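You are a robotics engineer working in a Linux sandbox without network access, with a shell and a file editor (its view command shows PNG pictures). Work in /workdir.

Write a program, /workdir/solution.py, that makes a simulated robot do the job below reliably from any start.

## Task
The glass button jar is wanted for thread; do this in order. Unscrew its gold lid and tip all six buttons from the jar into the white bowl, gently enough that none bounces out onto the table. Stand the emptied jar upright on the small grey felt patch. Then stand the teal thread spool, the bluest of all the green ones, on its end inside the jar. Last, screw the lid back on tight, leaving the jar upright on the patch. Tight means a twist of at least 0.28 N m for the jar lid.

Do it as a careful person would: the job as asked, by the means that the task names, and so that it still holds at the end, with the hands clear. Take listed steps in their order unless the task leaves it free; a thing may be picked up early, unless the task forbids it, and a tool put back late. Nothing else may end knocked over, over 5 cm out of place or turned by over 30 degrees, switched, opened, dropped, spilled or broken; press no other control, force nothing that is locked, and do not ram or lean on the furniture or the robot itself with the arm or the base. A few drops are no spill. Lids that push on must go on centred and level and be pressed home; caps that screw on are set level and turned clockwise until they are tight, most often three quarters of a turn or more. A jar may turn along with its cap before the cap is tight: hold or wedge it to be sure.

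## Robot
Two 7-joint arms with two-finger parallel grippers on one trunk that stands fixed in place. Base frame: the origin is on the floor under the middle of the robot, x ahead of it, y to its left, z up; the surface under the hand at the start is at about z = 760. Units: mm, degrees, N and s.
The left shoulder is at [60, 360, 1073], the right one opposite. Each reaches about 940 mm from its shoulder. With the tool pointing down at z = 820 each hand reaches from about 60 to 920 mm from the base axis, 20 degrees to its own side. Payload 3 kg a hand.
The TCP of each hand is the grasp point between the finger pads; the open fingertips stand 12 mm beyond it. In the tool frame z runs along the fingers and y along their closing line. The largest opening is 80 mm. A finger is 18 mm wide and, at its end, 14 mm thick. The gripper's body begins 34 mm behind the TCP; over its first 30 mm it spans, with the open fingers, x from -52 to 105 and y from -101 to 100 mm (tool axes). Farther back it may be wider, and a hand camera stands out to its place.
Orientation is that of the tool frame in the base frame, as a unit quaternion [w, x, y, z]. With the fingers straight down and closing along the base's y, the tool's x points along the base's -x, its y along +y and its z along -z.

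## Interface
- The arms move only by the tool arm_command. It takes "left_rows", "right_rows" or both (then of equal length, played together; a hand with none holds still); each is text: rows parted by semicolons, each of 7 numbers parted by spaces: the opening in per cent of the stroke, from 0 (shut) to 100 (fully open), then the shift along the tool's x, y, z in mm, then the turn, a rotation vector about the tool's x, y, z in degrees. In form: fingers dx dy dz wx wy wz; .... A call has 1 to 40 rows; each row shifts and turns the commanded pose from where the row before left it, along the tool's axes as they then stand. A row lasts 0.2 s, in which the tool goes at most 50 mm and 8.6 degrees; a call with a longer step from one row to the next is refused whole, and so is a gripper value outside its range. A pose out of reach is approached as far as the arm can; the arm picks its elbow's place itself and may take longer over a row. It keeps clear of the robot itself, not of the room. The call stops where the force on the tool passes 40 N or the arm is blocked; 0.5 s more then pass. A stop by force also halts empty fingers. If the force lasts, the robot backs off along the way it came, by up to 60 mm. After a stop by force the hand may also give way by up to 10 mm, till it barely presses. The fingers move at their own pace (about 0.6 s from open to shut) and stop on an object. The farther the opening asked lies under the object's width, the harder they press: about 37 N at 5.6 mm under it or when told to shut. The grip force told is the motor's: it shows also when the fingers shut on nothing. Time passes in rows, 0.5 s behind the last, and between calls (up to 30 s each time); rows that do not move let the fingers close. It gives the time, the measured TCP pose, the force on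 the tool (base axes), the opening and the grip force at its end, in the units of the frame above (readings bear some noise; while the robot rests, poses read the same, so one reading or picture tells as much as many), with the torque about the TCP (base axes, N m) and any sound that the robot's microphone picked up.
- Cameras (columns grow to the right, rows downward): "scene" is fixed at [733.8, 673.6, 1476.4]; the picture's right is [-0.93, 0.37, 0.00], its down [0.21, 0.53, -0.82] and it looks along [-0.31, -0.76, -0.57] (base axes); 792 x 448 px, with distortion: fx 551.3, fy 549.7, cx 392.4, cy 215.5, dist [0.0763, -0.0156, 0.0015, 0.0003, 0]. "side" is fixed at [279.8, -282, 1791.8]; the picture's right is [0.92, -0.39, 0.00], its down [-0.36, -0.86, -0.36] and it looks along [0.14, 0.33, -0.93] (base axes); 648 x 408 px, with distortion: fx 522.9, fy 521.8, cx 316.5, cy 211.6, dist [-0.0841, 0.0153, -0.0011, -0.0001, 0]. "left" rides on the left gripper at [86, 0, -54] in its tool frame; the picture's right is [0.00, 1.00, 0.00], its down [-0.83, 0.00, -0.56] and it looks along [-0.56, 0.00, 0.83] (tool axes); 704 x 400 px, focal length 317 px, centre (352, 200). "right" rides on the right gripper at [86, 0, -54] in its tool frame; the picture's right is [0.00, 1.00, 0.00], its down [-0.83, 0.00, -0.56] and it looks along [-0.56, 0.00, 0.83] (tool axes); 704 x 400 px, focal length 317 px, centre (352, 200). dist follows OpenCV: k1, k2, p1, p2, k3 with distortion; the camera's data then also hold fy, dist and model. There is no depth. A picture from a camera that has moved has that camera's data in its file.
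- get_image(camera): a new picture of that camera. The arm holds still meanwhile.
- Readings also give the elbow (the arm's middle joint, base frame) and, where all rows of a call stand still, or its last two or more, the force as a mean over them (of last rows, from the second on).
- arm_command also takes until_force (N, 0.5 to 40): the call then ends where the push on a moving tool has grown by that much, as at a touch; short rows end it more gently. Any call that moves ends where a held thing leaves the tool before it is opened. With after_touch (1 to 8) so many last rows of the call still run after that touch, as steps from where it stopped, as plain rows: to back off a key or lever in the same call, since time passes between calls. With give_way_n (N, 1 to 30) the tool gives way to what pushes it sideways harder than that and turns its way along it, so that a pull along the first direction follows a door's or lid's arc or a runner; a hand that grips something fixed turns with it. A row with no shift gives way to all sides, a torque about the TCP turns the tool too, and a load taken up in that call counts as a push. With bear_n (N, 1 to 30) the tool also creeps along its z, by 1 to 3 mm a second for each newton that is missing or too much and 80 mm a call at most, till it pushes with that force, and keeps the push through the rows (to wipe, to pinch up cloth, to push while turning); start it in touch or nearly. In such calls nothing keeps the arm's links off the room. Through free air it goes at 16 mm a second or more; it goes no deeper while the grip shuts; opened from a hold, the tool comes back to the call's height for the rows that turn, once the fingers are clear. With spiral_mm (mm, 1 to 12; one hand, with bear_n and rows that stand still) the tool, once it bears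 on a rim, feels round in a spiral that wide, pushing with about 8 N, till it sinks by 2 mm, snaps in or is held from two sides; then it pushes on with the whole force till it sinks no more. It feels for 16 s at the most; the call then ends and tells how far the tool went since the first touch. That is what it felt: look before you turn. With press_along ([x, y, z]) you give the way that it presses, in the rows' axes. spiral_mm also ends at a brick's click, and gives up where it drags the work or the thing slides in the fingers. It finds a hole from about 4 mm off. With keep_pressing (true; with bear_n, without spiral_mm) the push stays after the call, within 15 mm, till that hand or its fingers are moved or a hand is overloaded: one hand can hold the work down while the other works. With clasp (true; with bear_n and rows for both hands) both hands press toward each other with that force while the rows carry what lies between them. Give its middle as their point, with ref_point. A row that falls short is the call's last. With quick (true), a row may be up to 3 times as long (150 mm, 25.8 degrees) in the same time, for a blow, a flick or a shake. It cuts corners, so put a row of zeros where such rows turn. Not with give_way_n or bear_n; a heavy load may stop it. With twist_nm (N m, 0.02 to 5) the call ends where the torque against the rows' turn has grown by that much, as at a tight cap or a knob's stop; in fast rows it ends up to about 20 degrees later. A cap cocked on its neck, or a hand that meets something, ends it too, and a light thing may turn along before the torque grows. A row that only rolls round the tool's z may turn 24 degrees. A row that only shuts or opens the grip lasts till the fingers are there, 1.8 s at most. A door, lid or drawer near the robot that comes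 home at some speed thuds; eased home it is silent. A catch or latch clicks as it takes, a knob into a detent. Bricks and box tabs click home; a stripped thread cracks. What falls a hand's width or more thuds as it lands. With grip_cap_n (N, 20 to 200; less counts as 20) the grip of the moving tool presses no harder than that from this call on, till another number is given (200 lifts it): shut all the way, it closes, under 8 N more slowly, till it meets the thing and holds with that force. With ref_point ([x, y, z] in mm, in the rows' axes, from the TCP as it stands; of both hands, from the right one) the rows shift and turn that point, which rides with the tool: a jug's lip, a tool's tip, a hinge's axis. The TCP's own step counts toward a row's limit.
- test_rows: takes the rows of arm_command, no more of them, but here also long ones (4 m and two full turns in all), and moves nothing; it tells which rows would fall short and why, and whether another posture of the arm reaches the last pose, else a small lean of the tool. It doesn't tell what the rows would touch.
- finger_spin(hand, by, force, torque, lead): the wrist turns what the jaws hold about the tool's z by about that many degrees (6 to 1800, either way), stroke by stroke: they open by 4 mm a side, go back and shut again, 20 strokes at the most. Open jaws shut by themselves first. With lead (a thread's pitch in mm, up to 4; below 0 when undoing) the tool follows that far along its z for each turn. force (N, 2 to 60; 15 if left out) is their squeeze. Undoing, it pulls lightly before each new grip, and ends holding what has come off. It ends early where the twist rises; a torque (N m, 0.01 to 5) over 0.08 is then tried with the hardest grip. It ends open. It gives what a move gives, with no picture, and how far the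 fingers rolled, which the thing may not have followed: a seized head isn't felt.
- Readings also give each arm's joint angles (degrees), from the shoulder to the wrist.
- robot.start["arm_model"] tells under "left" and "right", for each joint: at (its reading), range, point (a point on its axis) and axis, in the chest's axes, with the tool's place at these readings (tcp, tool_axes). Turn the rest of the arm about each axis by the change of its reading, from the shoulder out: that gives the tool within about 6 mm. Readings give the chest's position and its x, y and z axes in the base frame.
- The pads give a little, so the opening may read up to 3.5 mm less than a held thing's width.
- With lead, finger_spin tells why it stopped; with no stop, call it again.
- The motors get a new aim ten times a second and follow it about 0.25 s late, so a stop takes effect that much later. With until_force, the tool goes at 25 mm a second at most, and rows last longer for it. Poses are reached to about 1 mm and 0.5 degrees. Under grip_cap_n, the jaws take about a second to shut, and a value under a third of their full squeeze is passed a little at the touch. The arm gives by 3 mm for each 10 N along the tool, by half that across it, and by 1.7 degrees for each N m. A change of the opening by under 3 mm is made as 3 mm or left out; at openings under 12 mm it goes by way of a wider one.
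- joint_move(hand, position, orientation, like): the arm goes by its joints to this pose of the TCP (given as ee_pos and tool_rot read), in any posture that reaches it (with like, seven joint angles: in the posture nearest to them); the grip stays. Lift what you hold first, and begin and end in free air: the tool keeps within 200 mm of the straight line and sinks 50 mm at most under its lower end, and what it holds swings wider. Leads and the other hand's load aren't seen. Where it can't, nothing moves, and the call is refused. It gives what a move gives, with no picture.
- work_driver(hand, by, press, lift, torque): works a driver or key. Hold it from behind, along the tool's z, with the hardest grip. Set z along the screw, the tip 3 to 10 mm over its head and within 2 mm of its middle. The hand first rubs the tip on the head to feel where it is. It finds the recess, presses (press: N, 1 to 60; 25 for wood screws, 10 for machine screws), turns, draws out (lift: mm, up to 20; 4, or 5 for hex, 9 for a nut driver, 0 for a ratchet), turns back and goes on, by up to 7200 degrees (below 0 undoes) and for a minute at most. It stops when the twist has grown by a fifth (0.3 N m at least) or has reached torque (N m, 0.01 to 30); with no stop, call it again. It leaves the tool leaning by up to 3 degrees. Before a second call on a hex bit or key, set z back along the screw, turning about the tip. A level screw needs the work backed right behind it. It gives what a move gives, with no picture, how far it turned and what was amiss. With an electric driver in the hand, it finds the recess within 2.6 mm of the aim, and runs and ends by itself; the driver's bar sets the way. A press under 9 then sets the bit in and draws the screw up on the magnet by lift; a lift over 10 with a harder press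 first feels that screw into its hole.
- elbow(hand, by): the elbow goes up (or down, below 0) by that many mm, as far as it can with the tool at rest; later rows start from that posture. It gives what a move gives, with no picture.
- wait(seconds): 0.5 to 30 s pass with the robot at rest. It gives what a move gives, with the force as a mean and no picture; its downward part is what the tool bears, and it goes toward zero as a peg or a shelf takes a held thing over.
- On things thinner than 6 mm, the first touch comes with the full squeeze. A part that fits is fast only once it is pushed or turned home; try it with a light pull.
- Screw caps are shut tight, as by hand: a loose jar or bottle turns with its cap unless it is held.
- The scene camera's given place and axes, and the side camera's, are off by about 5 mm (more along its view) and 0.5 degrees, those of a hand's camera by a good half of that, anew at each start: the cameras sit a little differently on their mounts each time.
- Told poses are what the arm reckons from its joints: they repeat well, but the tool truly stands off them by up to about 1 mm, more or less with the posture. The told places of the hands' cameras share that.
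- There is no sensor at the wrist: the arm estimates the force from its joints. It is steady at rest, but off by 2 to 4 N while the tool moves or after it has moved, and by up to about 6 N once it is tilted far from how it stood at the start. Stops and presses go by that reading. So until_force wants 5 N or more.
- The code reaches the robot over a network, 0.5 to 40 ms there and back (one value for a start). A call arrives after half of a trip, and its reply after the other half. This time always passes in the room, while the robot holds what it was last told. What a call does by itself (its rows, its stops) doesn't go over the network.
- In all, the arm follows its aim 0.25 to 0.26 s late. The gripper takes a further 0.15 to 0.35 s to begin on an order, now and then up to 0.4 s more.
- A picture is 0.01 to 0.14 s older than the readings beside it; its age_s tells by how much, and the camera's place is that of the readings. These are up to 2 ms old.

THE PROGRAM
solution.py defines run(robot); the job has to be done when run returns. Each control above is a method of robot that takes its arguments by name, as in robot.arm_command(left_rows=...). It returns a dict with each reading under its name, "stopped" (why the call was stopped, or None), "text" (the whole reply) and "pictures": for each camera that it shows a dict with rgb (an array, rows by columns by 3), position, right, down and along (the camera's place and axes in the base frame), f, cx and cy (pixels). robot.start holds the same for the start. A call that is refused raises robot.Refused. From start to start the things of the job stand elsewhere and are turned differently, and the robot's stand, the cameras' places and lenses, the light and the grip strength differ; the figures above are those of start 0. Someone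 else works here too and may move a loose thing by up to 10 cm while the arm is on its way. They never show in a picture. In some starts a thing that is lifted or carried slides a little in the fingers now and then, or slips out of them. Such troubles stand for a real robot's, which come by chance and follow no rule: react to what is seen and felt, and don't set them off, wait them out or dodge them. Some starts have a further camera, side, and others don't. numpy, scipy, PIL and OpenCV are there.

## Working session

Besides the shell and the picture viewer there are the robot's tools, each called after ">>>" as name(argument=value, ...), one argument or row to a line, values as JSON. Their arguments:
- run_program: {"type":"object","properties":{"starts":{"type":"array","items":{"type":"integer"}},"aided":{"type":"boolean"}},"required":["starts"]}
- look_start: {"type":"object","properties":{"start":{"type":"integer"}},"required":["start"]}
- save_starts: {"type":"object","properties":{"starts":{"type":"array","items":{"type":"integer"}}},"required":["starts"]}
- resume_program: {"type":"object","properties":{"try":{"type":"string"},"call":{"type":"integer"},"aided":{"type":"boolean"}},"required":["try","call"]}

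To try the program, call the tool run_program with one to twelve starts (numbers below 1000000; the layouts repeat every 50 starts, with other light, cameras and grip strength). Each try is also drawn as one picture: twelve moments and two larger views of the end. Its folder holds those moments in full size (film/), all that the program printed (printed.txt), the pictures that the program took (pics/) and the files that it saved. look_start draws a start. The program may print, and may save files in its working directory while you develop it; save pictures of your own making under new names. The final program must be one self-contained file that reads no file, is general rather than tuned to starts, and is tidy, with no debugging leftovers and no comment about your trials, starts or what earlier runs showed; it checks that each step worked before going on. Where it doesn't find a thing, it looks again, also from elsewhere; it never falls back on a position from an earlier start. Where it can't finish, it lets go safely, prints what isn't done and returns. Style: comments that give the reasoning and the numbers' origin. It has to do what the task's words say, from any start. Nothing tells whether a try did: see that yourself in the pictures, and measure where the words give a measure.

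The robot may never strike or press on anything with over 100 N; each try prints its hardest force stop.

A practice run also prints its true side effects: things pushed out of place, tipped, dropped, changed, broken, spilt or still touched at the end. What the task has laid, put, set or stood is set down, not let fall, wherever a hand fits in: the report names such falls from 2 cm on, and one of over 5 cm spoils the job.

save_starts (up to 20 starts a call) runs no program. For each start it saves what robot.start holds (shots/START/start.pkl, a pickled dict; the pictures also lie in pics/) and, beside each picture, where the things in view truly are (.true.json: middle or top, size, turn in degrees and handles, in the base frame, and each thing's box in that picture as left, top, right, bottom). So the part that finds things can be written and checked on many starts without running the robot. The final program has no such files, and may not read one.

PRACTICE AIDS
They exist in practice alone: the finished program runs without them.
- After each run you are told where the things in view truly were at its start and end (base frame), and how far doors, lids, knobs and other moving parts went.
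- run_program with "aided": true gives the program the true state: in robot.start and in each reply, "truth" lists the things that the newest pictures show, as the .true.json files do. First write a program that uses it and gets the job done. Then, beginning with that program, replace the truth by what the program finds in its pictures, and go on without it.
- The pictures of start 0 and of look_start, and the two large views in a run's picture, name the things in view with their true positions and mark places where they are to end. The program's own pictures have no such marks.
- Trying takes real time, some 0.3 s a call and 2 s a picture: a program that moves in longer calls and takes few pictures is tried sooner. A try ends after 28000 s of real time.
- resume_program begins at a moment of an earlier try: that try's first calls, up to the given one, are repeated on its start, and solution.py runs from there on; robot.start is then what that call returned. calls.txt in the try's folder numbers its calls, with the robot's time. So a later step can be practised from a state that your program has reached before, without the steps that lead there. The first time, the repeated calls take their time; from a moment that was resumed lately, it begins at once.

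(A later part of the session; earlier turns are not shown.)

```bash
cd /workdir; cat src/f_job.py | head -520
```

```text
# ---------------------------------------------------------------- how things are held

def ball_ring(radius, z, size, count=6):
    return np.column_stack([circle(radius, z)[::60 // count], np.full(count, size)])


# Balls that cover what is carried, in its own frame.
JAR_BALLS = np.vstack([ball_ring(20, 15, 14), ball_ring(20, 38, 14), ball_ring(20, 60, 14), ball_ring(13, 86, 14)])
LID_BALLS = ball_ring(19, -7.5, 8)
SPOOL_BALLS = np.array([(0, 0, z, SPOOL_R) for z in (-12, 0, 12)], float)
PAD = np.array([0.0, 0.0, 2.0])   # middle of the pads, which run from -8 to 12 along the tool's z
PAD_CORNERS = np.array([(x, 0, z) for x in (-9, 9) for z in (-8, 12)], float)
# Angles, from the holder's line, between which the lid hand can swing without meeting the holder's
# camera. The shorter strokes are for places close to its shoulder.
OPENING = ((-40, 40), (-50, 10), (-50, -10))
CLOSING = tuple(ends[::-1] for ends in OPENING)
PITCH = 4.0      # mm that the lid rises in a full turn
TIGHT = 0.28     # N m, from the task
Hold = namedtuple("Hold", "cost holder heading postures ends")


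def carried(T, balls):
    return np.column_stack([balls[:, :3] @ T[:3, :3].T + T[:3, 3], balls[:, 3]])


def pads_at(point, R):
    return pose(point - R @ PAD, R)


def side_hold(jar, heading, back=0.0):
    """The holder's pose: camera on top, fingers on the straight part of the jar.

    Pitched down by 8 degrees at this height, the box under the gripper clears the table by 8 mm;
    6 mm short of the axis, the gripper's body clears the glass.
    """
    return pose(jar + 53 * Z - (6 + back) * toward(heading), tool(heading + 180, -82))


def side_approach(jar, heading):
    return [moved(side_hold(jar, heading, 75), 60 * Z), side_hold(jar, heading, 75), side_hold(jar, heading)]


def top_hold(top, heading, lean=25):
    """A hold on the lid or the neck. Leaning by 25 degrees, the hand clears the holder's camera."""
    return pads_at(top - Z, tool(heading, lean))


def stroke(top, heading, start, end, rise=0.0):
    """The lid hand's poses from one angle to another, counted from the holder's line."""
    parts = np.linspace(0, 1, int(abs(end - start) / 5) + 2)
    return [top_hold(top + s * rise * Z, heading + 180 + start + s * (end - start)) for s in parts]


def lid_work(top, heading, start, end):
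    """The lid hand's way down beside the holder's camera and through one stroke."""
    poses = stroke(top, heading, start, end)
    return [moved(poses[0], 80 * Z + 25 * toward(heading)), moved(poses[0], 35 * Z), *poses[::3], poses[-1]]


def spool_hold(centre, top, at=SPOOL_L / 2 - 1, lean=30):
    """A hold on the lying spool, so far from its centre toward the end that top points to.

    The steeper the lean, the higher the hold, or the box on the hand meets other spools.
    """
    return pads_at(centre + at * top + (4 + max(0, lean - 30) / 2) * Z, tool(heading_of(top), -lean))


def pouring(bowl, heading, roll, held):
    """Tool poses, 10 degrees apart, that tip the jar toward heading with its lip low over the bowl.

    held is the jar's pose in the tool frame, and roll is how far the fingers point off the heading.
    Buttons slide out at about 130 degrees, so the poses go on to 150.
    """
    held = held @ pose(np.zeros(3), turn(Z, heading_of(held[2, :3])))
    balls = np.vstack([JAR_BALLS, carried(np.linalg.inv(held), BALLS[LINK == 7, 1:])])
    jars, lifts = [], []
    for tilt in range(0, 151, 10):
        tip = turn(Z, heading) @ turn(Y, tilt)
        # The jar starts beside the bowl. Buttons leave the lip moving forward, so it ends 10 mm short.
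        lip = bowl - np.interp(tilt, (0, 100), (100, 10)) * toward(heading)
        jars.append(pose(lip - tip @ (21, 0, JAR_H), tip @ turn(Z, roll)))
        x, y, z, size = carried(jars[-1], balls).T
        over = (np.hypot(x - bowl[0], y - bowl[1]) - BOWL_R + 3).clip(-50)
        rim = BOWL_H + np.sqrt(((size + 10) ** 2 - over ** 2).clip(0))
        floor = np.where(abs(over) < size + 10, np.maximum(rim, size), size + np.where(over < 0, 25, 12))
        # Upright, it is carried just higher than the rim: from there its camera sees the whole bowl.
        lifts.append(max((TABLE + floor - z).max(), np.interp(tilt, (0, 100), (JAR_H + BOWL_H + 10, 42))))
    # Smoothed upward, so that the jar does not bob.
    lifts = ndimage.uniform_filter1d(ndimage.maximum_filter1d(lifts, 3), 3)
    return [moved(jar, lift * Z) @ np.linalg.inv(held) for jar, lift in zip(jars, lifts)]


def laying_over(jar, heading, held):
    """Tool poses that lay the jar over toward heading, by 80 degrees and low above the table."""
    balls = np.vstack([JAR_BALLS, carried(np.linalg.inv(held), BALLS[LINK == 7, 1:])])
    middle, poses = jar[:3, 3] + JAR_H / 2 * Z, []
    for tilt in range(0, 81, 10):
        T = pose(middle, turn(toward(heading + 90), tilt)) @ pose(-middle) @ jar
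        _, _, z, size = carried(T, balls).T
        poses.append(moved(T, max(0, (TABLE + 18 + size - z).max()) * Z) @ np.linalg.inv(held))
    return poses


def upright(held, R, origin):
    """Tool pose near the orientation R that has the held thing upright, its origin at origin."""
    R = swing(R @ held[:3, 2], Z) @ R
    return pose(origin - R @ held[:3, 3], R)


# ---------------------------------------------------------------- the job

class Job:
    def __init__(self, robot):
        self.world = World()
        readings = dict(robot.start)
        self.left, self.right = (Hand(robot, side, readings, self.world) for side in ("left", "right"))
        self.left.other, self.right.other = self.right, self.left
        self.worker, self.holder = self.left, self.right
        self.jar = self.bowl = self.felt = self.lid = self.spool = None
        self.capped = True
        self.hold = None   # how the holder has the jar, as long as that stands
        self.tried = []    # places where work on the lid was begun

    # ---- looking

    def rest(self, hand):
        if np.linalg.norm(hand.pose[:3, 3] - hand.rest_pose[:3, 3]) > 20:
            hand.reach([[hand.rest_pose]])

    def survey(self):
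        """Look the table over with both cameras: where the job's things are, and what else is there."""
        pairs = []
        # Straight down, then ahead, then from high enough to see the tops of tall things.
        for x, z, lean in ((380, 1160, -19), (450, 1160, 0), (330, 1340, 10)):
            for hand, y in ((self.left, 260), (self.right, -260)):
                hand.fingers(80)
                hand.go(pose((x, y, z), tool(0, lean)), step=45)
                first = hand.shoot()
                hand.shift(45 * Y)
                pairs.append((first, hand.shoot()))
        views = [(shot, shot.hit(shot.centre, TABLE)) for shot, _ in pairs[:4]]
        lids = [find_lid(shot, TABLE + LID_TOP, middle, 480, CAPPED_SHAPE) for shot, middle in views]
        lid = next((T[:3, 3] for T in lids if T is not None), None)
        bowl, felt = (max((find(shot, middle, 480) for shot, middle in views[:2]), key=lambda f: f[1])[0]
                      for find in (find_bowl, find_felt))
        spool, blueness = max((bluest_green(shot, middle, 600) for shot, middle in views), key=lambda f: f[1])

        # The near looks need the clutter, and the clutter map needs the job's things taken out.
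        heights, bare = clutter_map(pairs)
        seen = [p for p in (lid, spool) + tuple(T[:3, 3] for T in (bowl, felt) if T is not None) if p is not None]
        self.world.set_clutter(heights * (grid_points()[..., 0] > min(p[0] for p in seen)))
        self.rest(self.holder)
        self.jar = None if lid is None else at_height(lid, TABLE)
        self.see_jar()
        self.calibrate(self.worker)
        self.bowl = None if bowl is None else bowl[:3, 3]
        self.felt = felt
        self.spool = pose(spool) if blueness > 0.58 else None
        self.see_felt()
        self.see_bowl()
        self.see_jar()

        points = grid_points()
        places = [(self.jar, JAR_R), (self.bowl, BOWL_R), (self.felt[:3, 3], 64)]
        # Only what lies beyond the nearest of the job's things is sure to be table and not floor.
        table = points[..., 0] > min(p[0] - 0.8 * radius for p, radius in places)
        own = np.any([apart(points, p) < radius + 22 for p, radius in places + [(p, 40) for p in seen if p is not spool]], 0)
        self.world.set_clutter(heights * (table & ~own))
        self.world.bare = ndimage.distance_transform_edt(np.pad(table & (bare | own), 1), CELL)[1:-1, 1:-1]
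        self.rest(self.worker)
        self.calibrate(self.holder)
        self.rest(self.holder)

    def calibrate(self, hand):
        """Measure where the hand's camera truly sits, by looking at the lid from three sides."""
        for _ in range(3):
            top, sightings, headings = self.jar + LID_TOP * Z, [], list(range(0, 360, 20))
            for _ in range(3):
                try:
                    shot = hand.look(top, 145, (0, 20, -20), headings)
                except Trouble:
                    break
                shot.frame = shot.told
                T = find_lid(shot, top[2], top, 40, CAPPED_SHAPE, ANY_HEIGHT)
                if T is not None:
                    sightings.append((shot.told, T))
                used = heading_of(shot.told[:3, 0]) - 90
                headings = [h for h in headings if abs((h - used + 180) % 360 - 180) > 70]
            if len(sightings) > 1:
                correction, misfit = camera_correction(sightings)
                if misfit < 2:
                    hand.correction = correction
                    return
            self.see_jar(hand)   # the sightings disagree: the jar may have been moved meanwhile
        raise Trouble(f"the {hand.side} camera could not be checked")

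    def locate(self, name, find, guess, z, distance, hand=None):
        """Pose of a thing, from a near look at where it was; failing that, from wider looks."""
        hand = hand or self.worker
        wide = ([] if guess is None else [guess]) + [(x, y) for x in (350, 580, 780) for y in (50, 330, -230)]
        for _ in range(len(wide) + 5):
            near = guess is not None
            if not near and not wide:
                break
            target = at_height(guess if near else wide.pop(0), z)
            try:
                shot = hand.look(target, distance if near else 340, (0, 15, -15, 30, -30))
            except Trouble:
                guess = None
                continue
            T = find(shot, target, 110 if near else 300)
            if near and T is not None and apart(T[:3, 3], target) < 25:
                self.shot = shot
                return T
            guess = None if T is None else T[:3, 3]
        raise Trouble(f"the {name} was not found")

    def on_felt(self, p, inset=0.0):
        """Whether p lies over the felt, at least inset mm from its edges."""
        if self.felt is None:
            return False
        local = self.felt[:3, :3].T @ (p - self.felt[:3, 3])
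        return (abs(local[:2]) < np.array(FELT_SIZE) / 2 - inset).all()

    def set_jar(self, p):
        self.jar = at_height(p, TABLE + FELT_H * self.on_felt(p))
        self.world.things["jar"] = (self.jar, JAR_R, LID_TOP + 3)

    def jar_in(self, shot, near, reach):
        """The standing jar in a picture, by its lid or else by the ring on its neck."""
        base = TABLE + FELT_H * self.on_felt(near)
        T = find_lid(shot, base + LID_TOP, near, reach, CAPPED_SHAPE, (5, 5, 3, 0.01, 0.01, 0.01))
        if T is not None and abs(T[2, 3] - base - LID_TOP) < 15:
            self.capped = True
            return moved(T, -LID_TOP * Z)
        T = find_ring(shot, base, near, reach, (5, 5, 1, 0.01, 0.01, 0.01))
        self.capped &= T is None
        return T

    def see_jar(self, hand=None):
        self.set_jar(self.locate("jar", self.jar_in, self.jar, TABLE + LID_TOP, 170, hand)[:3, 3])

    def see_bowl(self):
        self.set_bowl(self.locate("bowl", lambda *view: find_bowl(*view)[0], self.bowl, TABLE + BOWL_H, 300)[:3, 3])

    def set_bowl(self, p):
        self.bowl = p
        self.world.things["bowl"] = (p, BOWL_R, BOWL_H)

    def see_felt(self):
        def round_the_jar(shot, near, reach):
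            if "jar" in self.world.things:
                shot.shown[shot.cover(JAR_SHAPE + self.jar)] = 0
            jar = self.holder.pose[:3, 3] if self.holder.cargo else self.jar
            return find_felt(shot, near, reach, least=0.35 if reach < 150 and apart(jar, near) < 150 else 0.7)[0]

        self.felt = self.locate("felt", round_the_jar, None if self.felt is None else self.felt[:3, 3], TABLE, 290)

    def see_lid(self):
        def lying(shot, near, reach):
            T = find_lid(shot, TABLE + LID_H, near, reach, slack=(5, 5, 2, 0.01, 0.01, 0.01))
            return T if T is not None and abs(T[2, 3] - TABLE - LID_H) < 8 else None

        self.set_lid(self.locate("lid", lying, self.lid, TABLE + LID_H, 190)[:3, 3])

    def set_lid(self, p):
        self.lid = at_height(p, TABLE + LID_H + FELT_H * self.on_felt(p))
        self.world.things["lid"] = (self.lid - LID_H * Z, LID_R, LID_H)

    def see_spool(self):
        guess = None if self.spool is None else self.spool[:3, 3]
        self.set_spool(self.locate("teal spool", find_spool, guess, TABLE + SPOOL_R, 200))

    def set_spool(self, T):
        self.spool = T
        self.world.things["spool"] = (at_height(T[:3, 3], TABLE), 30, 2 * (T[2, 3] - TABLE))

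    def free_spots(self, near, radius, count=8):
        """Places on the bare table with so much room round them, the nearest first."""
        points = grid_points()
        room = self.world.bare.copy()
        for foot, size, _ in [*self.world.things.values(), (self.felt[:3, 3], 75, 0)]:
            room = np.minimum(room, apart(points, foot) - size)
        points = points[room > radius]
        spots = []
        while len(points) and len(spots) < count:
            spots.append(points[apart(points, near).argmin()])
            points = points[apart(points, spots[-1]) > 60]
        return spots

    # ---- carrying

    def take(self, hand, name, T, balls, width):
        """Shut the fingers on a thing at the pose T, and from now on plan with it in the hand."""
        hand.fingers(0)
        if not hand.holds(width):
            raise Trouble(f"the {name} is not in the fingers")
        hand.held = np.linalg.inv(hand.pose) @ T
        hand.held[1, 3] = 0   # the fingers have centred it between them
        hand.load, hand.width, hand.cargo = carried(hand.held, balls), width, name
        self.world.things.pop(name, None)

    def descend(self, hand, T, spare=1.0):
        """Feel down onto a hold. Something in the way ends that well short of it."""
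        if hand.feel(T, step=4) and np.linalg.norm(hand.pose[:3, 3] - T[:3, 3]) > spare:
            raise Trouble(f"the {hand.side} hand met something")
        if np.linalg.norm(hand.pose[:3, 3] - T[:3, 3]) < 4 and spare <= 1:
            hand.go(T)

    def set_down(self, hand, T):
        """Lower what the hand holds until it rests, at about the tool pose T, and let go."""
        hand.go(moved(T, 15 * Z), step=15)
        if not hand.feel(moved(T, -15 * Z), step=1.5, force=5):
            raise Trouble(f"the {hand.cargo} found nothing to stand on")
        where = hand.pose @ hand.held
        {"jar": self.set_jar, "lid": self.set_lid}.get(hand.cargo, lambda p: self.set_spool(where))(where[:3, 3])
        hand.fingers(min(80, hand.width + 25))

    def level_paths(self, hand, goals):
        """Ways to each goal that keep the load upright: up, over and round, down. Low ones first."""
        here, paths = hand.pose, []
        for goal in goals:
            spin = (heading_of(goal[:3, 1]) - heading_of(here[:3, 1]) + 180) % 360 - 180
            for lift in (0, 45, 95):
                z = max(here[2, 3], goal[2, 3]) + lift
                start, end = (pose(at_height(T[:3, 3], z), T[:3, :3]) for T in (here, goal))
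                for angle in (spin, spin - 360 * np.sign(spin)) if abs(spin) > 120 else (spin,):
                    middle = pose((start[:3, 3] + end[:3, 3]) / 2, turn(Z, angle / 2) @ here[:3, :3])
                    paths.append((goal, lift, [start, middle, end, goal]))
        return paths

    def carry_jar(self, hand, places):
        """Carry the jar upright and low to the handiest of these places, and stand it there."""
        R = hand.pose[:3, :3]
        stands = [upright(hand.held, turn(Z, a) @ R, p) for p in places for a in range(-180, 180, 15)]
        paths = self.level_paths(hand, [moved(T, 22 * Z) for T in stands])
        ranked = hand.rank([path + [moved(goal, -15 * Z)] for goal, _, path in paths], from_here=True)
        for _, i, _ in sorted(ranked, key=lambda r: r[0] + paths[r[1]][1] / 60)[:12]:
            goal, _, path = paths[i]
            if hand.can_follow(path + [moved(goal, -22 * Z)]):
                place = (goal @ hand.held)[:3, 3] - 22 * Z
                hand.go(*path, step=18, twist=5)
                if hand is self.holder:
                    self.see_jar_in_hand()
                self.set_down(hand, upright(hand.held, goal[:3, :3], place))
                return True
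        return False

    # ---- the jar

    def holds(self, jar, strokes):
        """Ways to hold the jar from the side, best first, that leave room for one of the strokes.

        Close to the left shoulder that arm is too folded to close the jar; the hands then change
        parts. A cost over 11 means joints within a few degrees of their limits.
        """
        headings, holds = range(-180, 180, 10), []
        for holder in (self.right, self.left) if strokes is CLOSING else (self.holder,):
            worker = holder.other
            parked = worker.rank([[worker.rest_pose]], skip=("jar",))
            for cost, i, way in holder.rank([side_approach(jar, h) for h in headings], skip=("jar",),
                                            other_q=parked[0][2][0] if parked else None)[:14]:
                work = worker.rank([lid_work(jar + LID_TOP * Z, headings[i], *ends) for ends in strokes],
                                   bias=(0, 2.5, 4.5), skip=("jar",), other_q=way[-1], paired=True)
                holds += [Hold(cost + more, holder, headings[i], way, strokes[k]) for more, k, _ in work[:1]]
                if not strokes:
                    holds.append(Hold(cost, holder, headings[i], way, None))
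            if any(hold.cost < 7 for hold in holds):
                break
        return sorted((hold for hold in holds if hold.cost < 11 or not strokes), key=lambda hold: hold.cost)

    def plan_hold(self, strokes):
        """Look at the jar and give the ways to hold it.

        If there are none, or the lid has twice given trouble in this place, it is moved first.
        """
        self.rest(self.holder)
        self.see_jar()
        holds = self.holds(self.jar, strokes)
        if not holds or sum(apart(p, self.jar) < 30 for p, kind in self.tried if strokes and kind is strokes) > 1:
            self.shift_jar(self.workplaces(self.jar, strokes))
            self.see_jar()
            holds = self.holds(self.jar, strokes)
        if not holds:
            raise Trouble("the jar cannot be held")
        self.tried.append((self.jar, strokes))
        self.worker, self.holder = holds[0].holder.other, holds[0].holder
        return [hold for hold in holds if hold.holder is self.holder]

    def hold_jar(self, holds):
        """Take the standing jar from the side."""
        holder = self.holder
        holder.fingers(80)
        for hold in holds[:4]:
            path = side_approach(self.jar, hold.heading)
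            if holder.try_travel(hold.postures[0], path[0]) and holder.can_follow(path[1:]):
                break
        else:
            raise Trouble("the jar cannot be held")
        # The open fingers have 8 mm to spare on each side, so look once more at each stage.
        for back in (75, 40, 0):
            T = self.jar_in(holder.shoot(), self.jar, 60)
            if T is None or apart(T[:3, 3], self.jar) > 30:
                raise Trouble("the jar is no longer where it was")
            self.set_jar(T[:3, 3])
            if back:
                holder.go(side_hold(self.jar, hold.heading, back), step=15)
        self.hold = hold
        self.descend(holder, side_hold(self.jar, hold.heading))
        self.take(holder, "jar", pose(self.jar), JAR_BALLS, 2 * JAR_R)
        self.jar = at_height((holder.pose @ holder.held)[:3, 3], self.jar[2])

    def release_jar(self):
        """Open the holder and draw it back the way it came, or upward if the arm has no room for that."""
        holder = self.holder
        if holder.cargo and self.hold:
            self.set_jar(self.jar)
        holder.fingers(80)
        self.hold = None
        back = unit(at_height(-holder.pose[:3, 2], 0))
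        paths = [[moved(holder.pose, d * back + 3 * Z), moved(holder.pose, d * back + up * Z)]
                 for d, up in ((75, 60), (45, 80), (5, 90))]
        holder.go(*next(filter(holder.can_follow, paths), paths[-1]), step=15)

    def see_jar_in_hand(self):
        """A carried jar may have slid or swung in the fingers; the ring on its neck shows that."""
        holder = self.holder
        shot = holder.shoot()
        T, share = fit_outline([(shot, goldness(shot))], RING_SHAPE - RING_H * Z,
                               holder.pose @ holder.held @ pose(RING_H * Z), ANY_WAY, 10, ridge=True)
        if not holder.holds(2 * JAR_R):
            raise Trouble("the jar slipped")
        if share > 0.5:
            holder.held = np.linalg.inv(holder.pose) @ T @ pose(-RING_H * Z)
            holder.load = carried(holder.held, JAR_BALLS)
        return shot

    def workplaces(self, near, strokes=()):
        """Free places where both hands can work on the jar, the easy ones near the given one first."""
        jar = self.world.things.pop("jar", None)
        between = at_height(self.left.arm.shoulder + self.right.arm.shoulder, TABLE) / 2 + 330 * X
        spots = [p for p in self.free_spots((at_height(near, TABLE) + between) / 2, JAR_R + 40, 10) if apart(p, near) > 50]
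        costs = [(hold.cost + apart(p, near) / 100, p) for p in spots for hold in self.holds(p, strokes)[:1]]
        if jar:
            self.world.things["jar"] = jar
        return [p for _, p in sorted(costs, key=lambda c: c[0])[:3]]

    def shift_jar(self, places):
        """Move the jar with the worker, by its lid or neck, where the holder cannot do it."""
        worker = self.worker
        top = self.jar + (LID_TOP if self.capped else JAR_H + 0.5) * Z
        holds = [top_hold(top, h, lean) for h in range(-180, 180, 30) for lean in (25, 10)]
        worker.fingers(80)
        T = holds[worker.reach([[moved(T, 80 * Z), T] for T in holds], skip=("jar",))]
        was, seen = self.jar, self.jar_in(worker.shoot(), self.jar, 60)
        if seen is None or apart(seen[:3, 3], was) > 15:
            raise Trouble("the jar is no longer where it was")
        self.set_jar(seen[:3, 3])
        T = moved(T, self.jar - was)
        worker.go(moved(T, 30 * Z))
        self.descend(worker, T)
        self.take(worker, "jar", pose(self.jar), JAR_BALLS, 2 * LID_R if self.capped else 48)
        worker.shift(22 * Z, step=8)
        if not self.carry_jar(worker, places):
            raise Trouble("the jar cannot be carried there")
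        worker.shift(70 * Z)

    # ---- step 1: the lid comes off

    def lid_hand_over(self, hold):
        """Bring the worker over the jar, at the angle where its strokes begin."""
        path = lid_work(self.jar + LID_TOP * Z, hold.heading, *hold.ends)
        self.worker.reach([path], skip=("jar",), other_q=hold.postures[-1], paired=True)
        if not self.worker.can_follow(path[1:]):
            raise Trouble("the arm has no room to turn the lid here")

    def grip_lid(self, top):
        """Shut the worker's fingers on the lid of the held jar, and give its top's place as they feel it.

        Off centre, the two arms bend toward each other by just as much as they miss.
        """
        hands = (self.worker, self.holder)
        before = [hand.read("ee_pos") for hand in hands]
        self.take(self.worker, "lid", pose(top), LID_BALLS, 2 * LID_R)
        own, other = (hand.read("ee_pos") - p for hand, p in zip(hands, before))
        closing = unit(at_height(self.worker.pose[:3, 1], 0))
        return top + closing * np.clip((own - other) @ closing, -4, 4)

    def open_jar(self):
        worker, holder = self.worker, self.holder
        holds = self.plan_hold(OPENING)
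        if not self.capped:   # the lid came off in an earlier attempt
            return self.see_lid()
        self.rest(worker)
        self.hold_jar(holds)
        heading, (start, end), holding = self.hold.heading, self.hold.ends, holder.aim
        worker.fingers(80)
        self.lid_hand_over(self.hold)
        seen = self.jar_in(worker.shoot(), self.jar, 20)
        if seen is None or not self.capped:
            raise Trouble("the lid was lost from sight")
        top = (at_height(seen[:3, 3], self.jar[2]) + self.jar) / 2 + LID_TOP * Z   # both cameras count alike
        first = stroke(top, heading, start, end)[0]
        worker.go(moved(first, 30 * Z))
        self.descend(worker, first, 3)
        rise = PITCH * (end - start) / 360
        for turned in range(end - start, 900, end - start):
            top = self.grip_lid(top)
            poses = stroke(top, heading, start, end, rise)
            if worker.follow(poses[1:], twist=5):
                raise Trouble("the lid would not turn")
            # The thread is a little over three quarters of a turn long: from there on, try a light pull.
            top = top + rise * (turned < 360) * Z
            if turned > 340:
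                if not worker.feel(moved(poses[-1], 14 * Z), step=1.5, force=7):
                    break
                worker.follow(poses[-1:], step=2)
                holder.follow([holding])   # the stop has left it where the pull took it
            worker.fingers(70)
            worker.go(*stroke(top, heading, end, start), twist=8)
```

```bash
cd /workdir; sed -n 520,1031p src/f_job.py
```

```text
            worker.go(*stroke(top, heading, end, start), twist=8)
        else:
            raise Trouble("the lid does not come off")
        self.capped = False
        worker.go(moved(worker.pose, 20 * Z), moved(worker.pose, 30 * Z + 45 * toward(heading)), step=15)
        self.put_aside(worker, self.lid_spots())

    def lid_spots(self):
        """Free places for the lid, the handy ones first.

        It should not lie in the way of the hand that will hold the jar on the felt, and the other
        hand should reach it with ease.
        """
        felt = self.felt[:3, 3]
        spots = self.free_spots((felt + self.worker.pose[:3, 3]) / 2, 72, 20)
        for hold in self.holds(felt, CLOSING)[:1]:
            corridor = np.linspace(felt, felt - 260 * toward(hold.heading), 10)
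            picks = [[top_hold(p + LID_H * Z, h)] for p in spots for h in range(0, 360, 60)]
            easy = {i // 6 for cost, i, _ in hold.holder.other.rank(picks, other_q=hold.holder.arm.postures(hold.holder.rest_pose)[0]) if cost < 6}
            order = sorted(range(len(spots)), key=lambda i: (i not in easy, apart(corridor, spots[i]).min() < 150))
            spots = [spots[i] for i in order]
        return spots

    def put_aside(self, hand, spots):
        """Lay the lid or the spool on one of these spots, the first ones by preference."""
        R, held = hand.pose[:3, :3], hand.held
        if hand.cargo == "lid":
            level, height = swing(R @ held[:3, 2], Z) @ R, LID_H
        else:   # the spool lies stable on its side, so it is put down that way
            level, height = swing(R @ held[:3, 2], unit(at_height(R @ held[:3, 2], 0))) @ R, SPOOL_R + 0.5
        goals = [spun(pose(p + height * Z - level @ held[:3, 3], level), p, a)
                 for p in spots for a in range(0, 360, 30)]
        paths = [[moved(T, 45 * Z), moved(T, 6 * Z)] for T in goals]
        bias = np.arange(len(paths)) // 12 * 0.3
        if hand.cargo == "spool":   # it is to lie so that its end is easy to take next
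            ends = hand.rank([[spool_hold(*(T @ held)[:3, [3, 2]].T)] for T in goals], load=NO_LOAD)
            costs = {i: cost for cost, i, _ in ends}
            bias += [costs.get(i, 30) for i in range(len(goals))]
        self.set_down(hand, goals[hand.reach(paths, bias=bias)])
        hand.shift(80 * Z)

    # ---- step 2: the buttons go into the bowl

    def pour(self):
        holder = self.holder
        if holder.cargo != "jar":
            self.see_bowl()
            holds = self.plan_hold(())
            self.rest(self.worker)
            self.hold_jar(holds)
        self.rest(self.worker)
        self.hold = None
        holder.shift(22 * Z, step=8)
        self.see_jar_in_hand()
        doubt = True
        for _ in range(4):
            way, carry = self.plan_pour()
            holder.go(*carry, step=18, twist=5)
            if self.tip(way, doubt):
                return
            was = self.bowl
            self.see_bowl()
            self.rest(self.worker)
            doubt = apart(self.bowl, was) > 10   # if it is where it was, the holder just can't see it
        raise Trouble("the bowl does not stay in its place")

    def tip(self, way, doubt):
        """Tip the jar out and right it again. Tells whether that was done.

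        Up to 100 degrees the buttons stay in, and the holder's camera checks the bowl past the jar.
        """
        holder = self.holder
        for stage in (0, 6, 10):
            shot = self.see_jar_in_hand()
            holder.hide_load(shot)
            bowl, _ = find_bowl(shot, self.bowl, 15, least=0.3)
            if bowl is not None:
                self.set_bowl(bowl[:3, 3])
            poses = pouring(self.bowl, *way, holder.held)
            if bowl is None and doubt:
                holder.go(*poses[stage::-1], step=20, twist=7)
                return False
            holder.go(*poses[stage + 1:{0: 7, 6: 11, 10: 12}[stage]], step=15, twist=5)
        holder.go(*poses[12:], step=5, twist=1.5)
        holder.go(poses[-2], poses[-1], poses[-2], poses[-1], twist=5)   # a little rocking frees a jam in the neck
        holder.go(*poses[::-1], step=20, twist=7)
        self.see_jar_in_hand()
        return True

    def plan_pour(self):
        """The handiest direction and roll for tipping, and the way to where the tipping begins."""
        holder = self.holder
        ways = [(h, roll) for h in range(-180, 180, 20) for roll in (-75, -50, -25, 0, 25, 50, 75)]
        tips = [pouring(self.bowl, *way, holder.held) for way in ways]
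        paths = [(way, lift, path + tip[1:]) for way, tip in zip(ways, tips)
                 for _, lift, path in self.level_paths(holder, tip[:1])]
        ranked = holder.rank([path for _, _, path in paths], from_here=True, skip=("bowl",))
        for _, i, postures in sorted(ranked, key=lambda r: r[0] + paths[r[1]][1] / 60):
            way, _, path = paths[i]
            # The jar must clear the bowl on its way there; only while it is tipped may it dip in.
            carry = len(densify([holder.pose, *path[:4]], 45, 12))
            clear = holder.strain(postures[None, 1:carry]) + holder.strain(postures[None, carry:], load=NO_LOAD)
            if np.isfinite(clear[0]) and holder.can_follow(path):
                return way, path[:4]
        raise Trouble("no way to pour from this hold")

    # ---- step 3: the jar stands on the felt

    def felt_places(self):
        """The felt's middle, or a place along it if only that lets both hands work there later."""
        middle, along = self.felt[:3, 3], self.felt[:3, 0]
        # The jar's base has 19 mm to spare along the felt.
        return next(([p] for p in (middle, middle + 14 * along, middle - 14 * along) if self.holds(p, CLOSING)), [middle])

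    def check_empty(self):
        """Look straight down into the jar on the felt, and tip it again if a button stayed in."""
        for _ in range(3):
            self.jar_to_felt()
            if self.capped or not buttons_in(self.worker.look(self.jar + LID_TOP * Z, 150, (0,)), self.jar):
                return
            self.pour()
        raise Trouble("something stays in the jar")

    def jar_to_felt(self):
        holder = self.holder
        for _ in range(3):
            self.see_felt()
            if holder.cargo != "jar":
                self.see_jar()
                if self.on_felt(self.jar, 26):
                    return
                self.shift_jar(self.felt_places())
                continue
            self.rest(self.worker)
            if not (self.carry_jar(holder, self.felt_places())
                    or self.carry_jar(holder, self.workplaces(self.felt[:3, 3]))
                    or self.carry_jar(holder, self.free_spots(holder.pose[:3, 3], JAR_R + 20))):
                raise Trouble("nowhere to stand the jar")
            self.release_jar()
            self.rest(holder)
        raise Trouble("the jar is not on the felt")

    # ---- step 4: the spool stands in the jar

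    def spool_grips(self):
        """Holds on the spool as it lies or stands: (tool pose, spool pose, fit for the jar).

        A hold fit for the jar is on the end that will be the top. The spool's z points to that end.
        """
        centre, axis = self.spool[:3, 3], self.spool[:3, 2]
        if abs(axis[2]) > 0.5:
            return [(pads_at(centre + (SPOOL_L / 2 - 3) * Z, tool(h, 40)), pose(centre), True)
                    for h in range(0, 360, 30)]
        taken, grips = obstacles_round(self.shot, self.spool) - centre, []
        for top in (axis, -axis):
            lengthwise, across = taken @ top, taken @ np.cross(Z, top)
            for at, lean in ((SPOOL_L / 2 - 1, 30), (SPOOL_L / 2 - 1, 36), (0, 0), (0, 15), (0, 30), (8, 36), (8, 42)):
                # A slanting finger covers this much; it is 14 mm thick and stands off by 3.5.
                if ((lengthwise > at - 15) & (lengthwise < at + 11 + lean / 3) & (abs(across) < 37.5)).sum() < 6:
                    grips.append((spool_hold(centre, top, at, lean), pose(centre, swing(Z, top)), at > 20))
        return grips

    def roll_spool(self):
        """Roll the spool away from its neighbours under the shut fingertips, to make room."""
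        worker, centre, axis = self.worker, self.spool[:3, 3], self.spool[:3, 2]
        taken, across = obstacles_round(self.shot, self.spool) - centre, np.cross(Z, axis)
        beside = taken[abs(taken @ axis) < SPOOL_L / 2] @ across
        gaps = [np.sort(np.append(side * beside[side * beside > 0], [90] * 4))[3] for side in (1, -1)]
        out = across if gaps[0] > gaps[1] else -across
        # The spool goes half as far as the fingertips, and 24 mm is all that their width allows.
        distance = min(24, 42 - min(gaps), abs(gaps[0] - gaps[1]) / 2)
        if distance < 3:
            raise Trouble("there is no room round the spool")
        paths = []
        for R in [tool(heading_of(top), lean) for top in (axis, -axis) for lean in (10, -10, -20, -30, -36, -42)]:
            tip = min(PAD_CORNERS @ R.T, key=lambda corner: corner[2])
            T = pose(centre + SPOOL_R * Z - distance / 2 * out - tip, R)
            paths.append([moved(T, -60 * R[:, 2]), moved(T, 5 * Z), T, moved(T, 2 * distance * out)])
        worker.fingers(0)
        path = paths[worker.reach(paths, skip=("spool",))]
        shift = self.spool_shift()
        worker.go(moved(path[1], shift), step=15)
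        if not worker.feel(moved(path[2], shift - 6 * Z), step=1, force=5):
            raise Trouble("the fingertips missed the spool")
        # 1.8 mm into the arm's give are about 6 N: enough for the pads to drive it.
        press = moved(worker.pose, -1.8 * Z)
        worker.follow([press, moved(press, 2 * distance * out), moved(press, 2 * distance * out + 5 * Z)], step=4)
        worker.shift(20 * Z - 45 * worker.pose[:3, 2])
        self.set_spool(moved(self.spool, distance * out))

    def spool_shift(self):
        """A last look from the hand's present pose: how far the spool is from where it was taken to be."""
        shot = self.worker.shoot()
        T, share = fit_outline([(shot, tealness(shot))], SPOOL_SHAPE, self.spool, ON_TABLE, 8)
        if share < 0.4 or apart(T[:3, 3], self.spool[:3, 3]) > 8:
            raise Trouble("the spool is no longer where it was")
        shift = T[:3, 3] - self.spool[:3, 3]
        self.set_spool(T)
        return shift

    def pick_spool(self):
        """Pick the spool up, and tell whether the hold is fit for the jar."""
        worker = self.worker
        for _ in range(4):
            self.see_spool()
            grips = self.spool_grips()
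            paths = [[moved(T, -55 * T[:3, 2]), T] for T, _, _ in grips]
            if worker.rank(paths, skip=("spool",)):
                break
            self.roll_spool()
        worker.fingers(42)
        T, spool, fit = grips[worker.reach(paths, skip=("spool",), bias=[10 * (not g[2]) for g in grips])]
        shift = self.spool_shift()
        worker.go(moved(T, shift - 35 * T[:3, 2]))
        self.descend(worker, moved(T, shift), 6)
        self.take(worker, "spool", moved(spool, shift), SPOOL_BALLS, 2 * SPOOL_R)
        worker.go(moved(worker.pose, 12 * Z), moved(worker.pose, 25 * Z - 45 * worker.pose[:3, 2]), step=12)
        self.see_spool_in_hand(worker.shoot())
        return fit

    def see_spool_in_hand(self, *shots):
        worker = self.worker
        T, share = fit_outline([(shot, tealness(shot)) for shot in shots], SPOOL_SHAPE,
                               worker.pose @ worker.held, (4, 4, 4, 6, 6, 6), 8)
        if share < 0.4 or not worker.holds(2 * SPOOL_R):
            raise Trouble("the spool slipped")
        worker.held = np.linalg.inv(worker.pose) @ T
        worker.load = carried(worker.held, SPOOL_BALLS)

    def over_mouth(self, R, clearance):
        """Tool pose with the held spool upright over the jar, its lower end so far above the rim."""
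        return upright(self.worker.held, R, self.jar + (JAR_H + clearance + STUB + SPOOL_L / 2) * Z)

    def into_mouth(self, R):
        """The same, lowered until the pads are just above the rim: they don't fit through it."""
        T = self.over_mouth(R, 0)
        lowest = (PAD_CORNERS @ T[:3, :3].T + T[:3, 3])[:, 2].min()
        return moved(T, (self.jar[2] + JAR_H + 1.5 - lowest) * Z)

    def line_up(self, R):
        """Bring the held spool upright over the middle of the mouth, where it has 2.5 mm of play.

        A camera judges well only across its view. So the holder one looks on from the side, and
        the ring, which both see, ties the two pictures together.
        """
        worker, holder = self.worker, self.holder
        ahead = heading_of(R[:, 2])
        sides = [(ahead + side * angle, slant) for side in (1, -1) for angle in (90, 110, 130) for slant in (60, 70)]
        try:
            holder.reach([[holder.view(self.jar + (JAR_H + 10) * Z, 240, h + flip, -slant if flip else slant)]
                         for h, slant in sides for flip in (0, 180)])
        except Trouble:
            pass   # one view has to do; the way down is felt for in any case
        for _ in range(5):
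            shots = [worker.shoot(), holder.shoot()]
            shots[1].hide_gripper(worker.pose, worker.read("opening"), 3)
            rings = [find_ring(shot, self.jar[2], self.jar, 30, (5, 5, 2, 0.01, 0.01, 0.01)) for shot in shots]
            if rings[0] is None:
                raise Trouble("the jar is no longer where it was")
            self.set_jar(rings[0][:3, 3])
            if rings[1] is None:
                shots.pop()
            else:
                shots[1].frame = moved(shots[1].frame, (rings[0] - rings[1])[:3, 3])
            self.see_spool_in_hand(*shots)
            T = self.over_mouth(R, 8)
            if np.linalg.norm(T[:3, 3] - worker.pose[:3, 3]) < 0.8:
                break
            worker.go(T, step=8)

    def insert_spool(self):
        worker = self.worker
        for _ in range(4):
            if self.pick_spool():
                break
            self.put_aside(worker, self.free_spots((self.jar + self.spool[:3, 3]) / 2, 72))
        else:
            raise Trouble("no hold on the spool's end")
        turns = [tool(h, 60) for h in range(0, 360, 20)]
        R = turns[worker.reach([[self.over_mouth(R, 35), self.into_mouth(R)] for R in turns], skip=("jar",))]
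        # The camera is under the hand now. 15 mm over the rim it still clears the jar, wherever
        # that may be, and sees the spool and the ring in one picture.
        worker.go(self.over_mouth(R, 15), step=10)
        self.line_up(R)
        self.descend(worker, self.into_mouth(R), 4)
        worker.fingers(55)
        worker.go(moved(worker.pose, 25 * Z), moved(worker.pose, 60 * Z - 50 * worker.pose[:3, 2]))
        self.spool = pose(self.jar)
        self.rest(self.holder)

    def rock_jar(self):
        """Stand a leaning spool up. With the jar on its side the spool comes to lie along the glass,
        and it stays there while the jar is slowly stood up again."""
        holder = self.holder
        holds = self.plan_hold(())
        self.rest(self.worker)
        self.hold_jar(holds)
        self.hold = None
        holder.shift(22 * Z, step=8)
        self.see_jar_in_hand()
        paths = [laying_over(holder.pose @ holder.held, h, holder.held) for h in range(0, 360, 30)]
        ranked = holder.rank(paths, from_here=True, bias=[(path[-1][2, 3] - TABLE) / 30 for path in paths])
        path = next((paths[i] for _, i, _ in ranked if holder.can_follow(paths[i])), None)
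        if path is None:
            raise Trouble("no room to rock the jar")
        holder.go(*path, step=10, twist=4)
        holder.go(*path[::-1], step=6, twist=2.5)
        self.see_jar_in_hand()
        self.stand_here(holder)
        self.release_jar()
        self.rest(holder)

    def spool_to_jar(self):
        self.rest(self.holder)
        self.jar_to_felt()
        if self.spool_in_jar() is None:
            self.insert_spool()
        self.keep_spool_upright()

    def keep_spool_upright(self):
        for _ in range(3):
            lean = self.spool_in_jar()
            if lean is None:
                raise Trouble("the spool is not in the jar")
            if lean < 2.5:
                return
            self.rock_jar()
        raise Trouble("the spool leans in the jar")

    def spool_in_jar(self):
        self.see_jar()
        return spool_lean(self.worker.look(self.jar + JAR_H * Z, 200, (0,)), self.jar)

    # ---- step 5: the lid goes back on

    def pick_lid(self):
        worker = self.worker
        self.see_lid()
        worker.fingers(80)
        holds = [top_hold(self.lid, h) for h in range(0, 360, 30)]
        T = holds[worker.reach([[moved(T, 80 * Z), moved(T, 3 * Z)] for T in holds], skip=("lid",))]
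        was, seen = self.lid, find_lid(worker.shoot(), self.lid[2], self.lid, 40, slack=(5, 5, 1, 0.01, 0.01, 0.01))
        if seen is None or apart(seen[:3, 3], was) > 15:
            raise Trouble("the lid is no longer where it was")
        self.set_lid(seen[:3, 3])
        worker.go(moved(T, self.lid - was + 25 * Z))
        self.descend(worker, moved(T, self.lid - was), 3)
        self.take(worker, "lid", pose(self.lid), LID_BALLS, 2 * LID_R)
        worker.shift(60 * Z, step=12)

    def seat_lid(self):
        """Set the held lid level on the neck, by the holder's camera, and give its top's place."""
        worker, holder = self.worker, self.holder
        self.see_jar_in_hand()
        neck = (holder.pose @ holder.held)[:3] @ (0, 0, RING_H, 1)
        top = at_height(neck, self.jar[2] + LID_TOP + 3)   # the lid rests 3 mm above where it is tight
        R = worker.pose[:3, :3]
        # 20 mm higher its skirt, 12 mm deep, clears the rim even if the lid has swung in the fingers.
        worker.go(upright(worker.held, R, top + 40 * Z))
        worker.go(upright(worker.held, R, top + 20 * Z), step=8)
        for _ in range(4):
            shot = holder.shoot()
            shot.hide_gripper(worker.pose, worker.read("opening"), 2)
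            T, share = fit_outline([(shot, goldness(shot))], LID_SHAPE, worker.pose @ worker.held, (3, 3, 3, 5, 5, 5), 6)
            if share < 0.4 or not worker.holds(2 * LID_R):
                raise Trouble("the lid slipped")
            worker.held = np.linalg.inv(worker.pose) @ T
            if apart(T[:3, 3], top) < 0.7 and angle_between(T[:3, 2], Z) < 1.5:
                break
            worker.go(upright(worker.held, R, top + 16 * Z), step=8)
        touched = worker.feel(upright(worker.held, R, top - 5 * Z), step=1, force=5)
        rest = (worker.pose @ worker.held)[:3, 3]
        if not touched or rest[2] > top[2] + 3:
            worker.shift(25 * Z, step=5)
            raise Trouble("the lid does not sit on the neck")
        return rest

    def close_jar(self):
        self.rest(self.holder)
        self.see_jar()
        if not self.capped:   # the last chance to look inside
            self.keep_spool_upright()
        holds = self.plan_hold(CLOSING)
        worker, holder = self.worker, self.holder
        self.rest(holder)
        if not self.capped:   # otherwise it is on from an earlier attempt
            self.pick_lid()
        self.lid_hand_over(holds[0])
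        self.hold_jar(holds)
        self.lid_hand_over(self.hold)
        if self.capped:
            top = self.jar + (LID_TOP + 1.5) * Z
            worker.fingers(80)
            worker.go(moved(stroke(top, self.hold.heading, *self.hold.ends)[0], 30 * Z))
        else:
            top = self.seat_lid()
            worker.fingers(70)
            self.capped = True
        twist = self.screw_down(top)
        worker.fingers(80)
        worker.go(moved(worker.pose, 35 * Z), moved(worker.pose, 80 * Z + 25 * toward(self.hold.heading)))
        shot = holder.shoot()
        T, share = fit_outline([(shot, goldness(shot))], CAPPED_SHAPE, pose(self.jar + LID_TOP * Z), ANY_WAY, 6)
        self.release_jar()
        # A cocked lid feels tight too, but it slants and stands high.
        if share > 0.5 and (angle_between(T[:3, 2], Z) > 6 or T[2, 3] > self.jar[2] + LID_TOP + 2.5):
            self.open_jar()
            raise Trouble("the lid sat crooked")
        if twist < 1.5 * TIGHT:
            raise Trouble("the lid is not tight")
        print(f"The lid is tightened to about {twist:.2f} N m.")
        self.let_go()

    def screw_down(self, top):
        """Turn the lid clockwise until it is tight, and give the greatest twist that was felt.

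        The hands feel the twist with opposite signs; their mean is good to about 0.05 N m. It grows
        by 0.02 N m a degree, and from 0.7 on the fingers slip, so the aim is 0.5.
        """
        worker, holder = self.worker, self.holder
        heading, (start, end) = self.hold.heading, self.hold.ends
        lowest, best, slack = self.jar[2] + LID_TOP, 0.0, None
        for _ in range(720 // (start - end)):
            worker.go(top_hold(top, heading + 180 + start), twist=8, step=8)
            top = self.grip_lid(top)
            if slack is None:
                slack = worker.read("moment")[2] - holder.read("moment")[2]
            sink = max(PITCH * (end - start) / 360, lowest - top[2])
            worker.follow(stroke(top, heading, start, end, sink)[1:], twist=5, twist_nm=0.3)
            angle, beyond = (heading_of(worker.aim[:3, 1]) - 90 - heading) % 360 - 180, 0
            # From the first resistance on, go by small steps and read the twist after each.
            while True:
                twist = (worker.read("moment")[2] - holder.read("moment")[2] - slack) / 2
                best = max(best, twist)
                if best > 0.5 or beyond > 15:
                    return best
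                if angle < end + 1:
                    break
                step = min(3 if twist > 0.15 else 8, angle - end)
                angle -= step
                beyond += step * (best > 1.5 * TIGHT)
                worker.follow([top_hold(top + sink * Z, heading + 180 + angle)])
            top = top + sink * Z
            worker.fingers(70)
            worker.go(*stroke(top, heading, angle, start), twist=8)
        return best

    # ---- when something goes wrong

    def free_worker(self):
        worker = self.worker
        if worker.cargo and worker.holds(worker.width):
            if worker.cargo == "jar":
                self.stand_here(worker)
            elif worker.cargo == "spool" or not self.on_neck():
                worker.shift(40 * Z, step=10)
                self.put_aside(worker, self.free_spots(worker.pose[:3, 3], 72))
        if worker.cargo:
            worker.fingers(80)
        if worker.pose[2, 3] < TABLE + 170:
            worker.shift(70 * Z)

    def on_neck(self):
        """Whether the lid in the worker's fingers is down on the jar."""
        top = (self.worker.pose @ self.worker.held)[:3, 3]
        return apart(top, self.jar) < 10 and top[2] < self.jar[2] + LID_TOP + 8

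    def free_holder(self):
        holder = self.holder
        if holder.cargo and holder.holds(holder.width) and self.hold is None:
            if not self.carry_jar(holder, self.free_spots(holder.pose[:3, 3], JAR_R + 20)):
                self.stand_here(holder)
        if holder.pose[2, 3] < TABLE + 100:
            self.release_jar()
        elif holder.cargo:
            holder.fingers(80)

    def stand_here(self, hand):
        below = at_height((hand.pose @ hand.held)[:3, 3], TABLE + FELT_H)
        self.set_down(hand, upright(hand.held, hand.pose[:3, :3], below))

    def let_go(self):
        """Put down whatever is still held and bring both hands clear."""
        for act in (self.free_worker, self.free_holder, lambda: self.rest(self.worker), lambda: self.rest(self.holder)):
            for _ in range(3):
                try:
                    act()
                    break
                except (Trouble, self.worker.robot.Refused) as trouble:
                    print(f"While letting go: {trouble}")
        self.worker, self.holder = self.left, self.right


def run(robot):
    job = Job(robot)
    steps = [("finding the things", job.survey), ("unscrewing the lid", job.open_jar),
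             ("tipping the buttons into the bowl", job.pour), ("standing the emptied jar on the felt", job.check_empty),
             ("standing the spool in the jar", job.spool_to_jar), ("screwing the lid on", job.close_jar),
             ("leaving the jar on the felt", job.jar_to_felt)]
    for number, (name, step) in enumerate(steps):
        for _ in range(8):
            try:
                step()
                break
            except (Trouble, robot.Refused) as trouble:
                print(f"While {name}: {trouble}")
                job.let_go()
        else:
            print("Not done:", ", ".join(name for name, _ in steps[number:]))
            return
    job.let_go()
    print("Done.")
```

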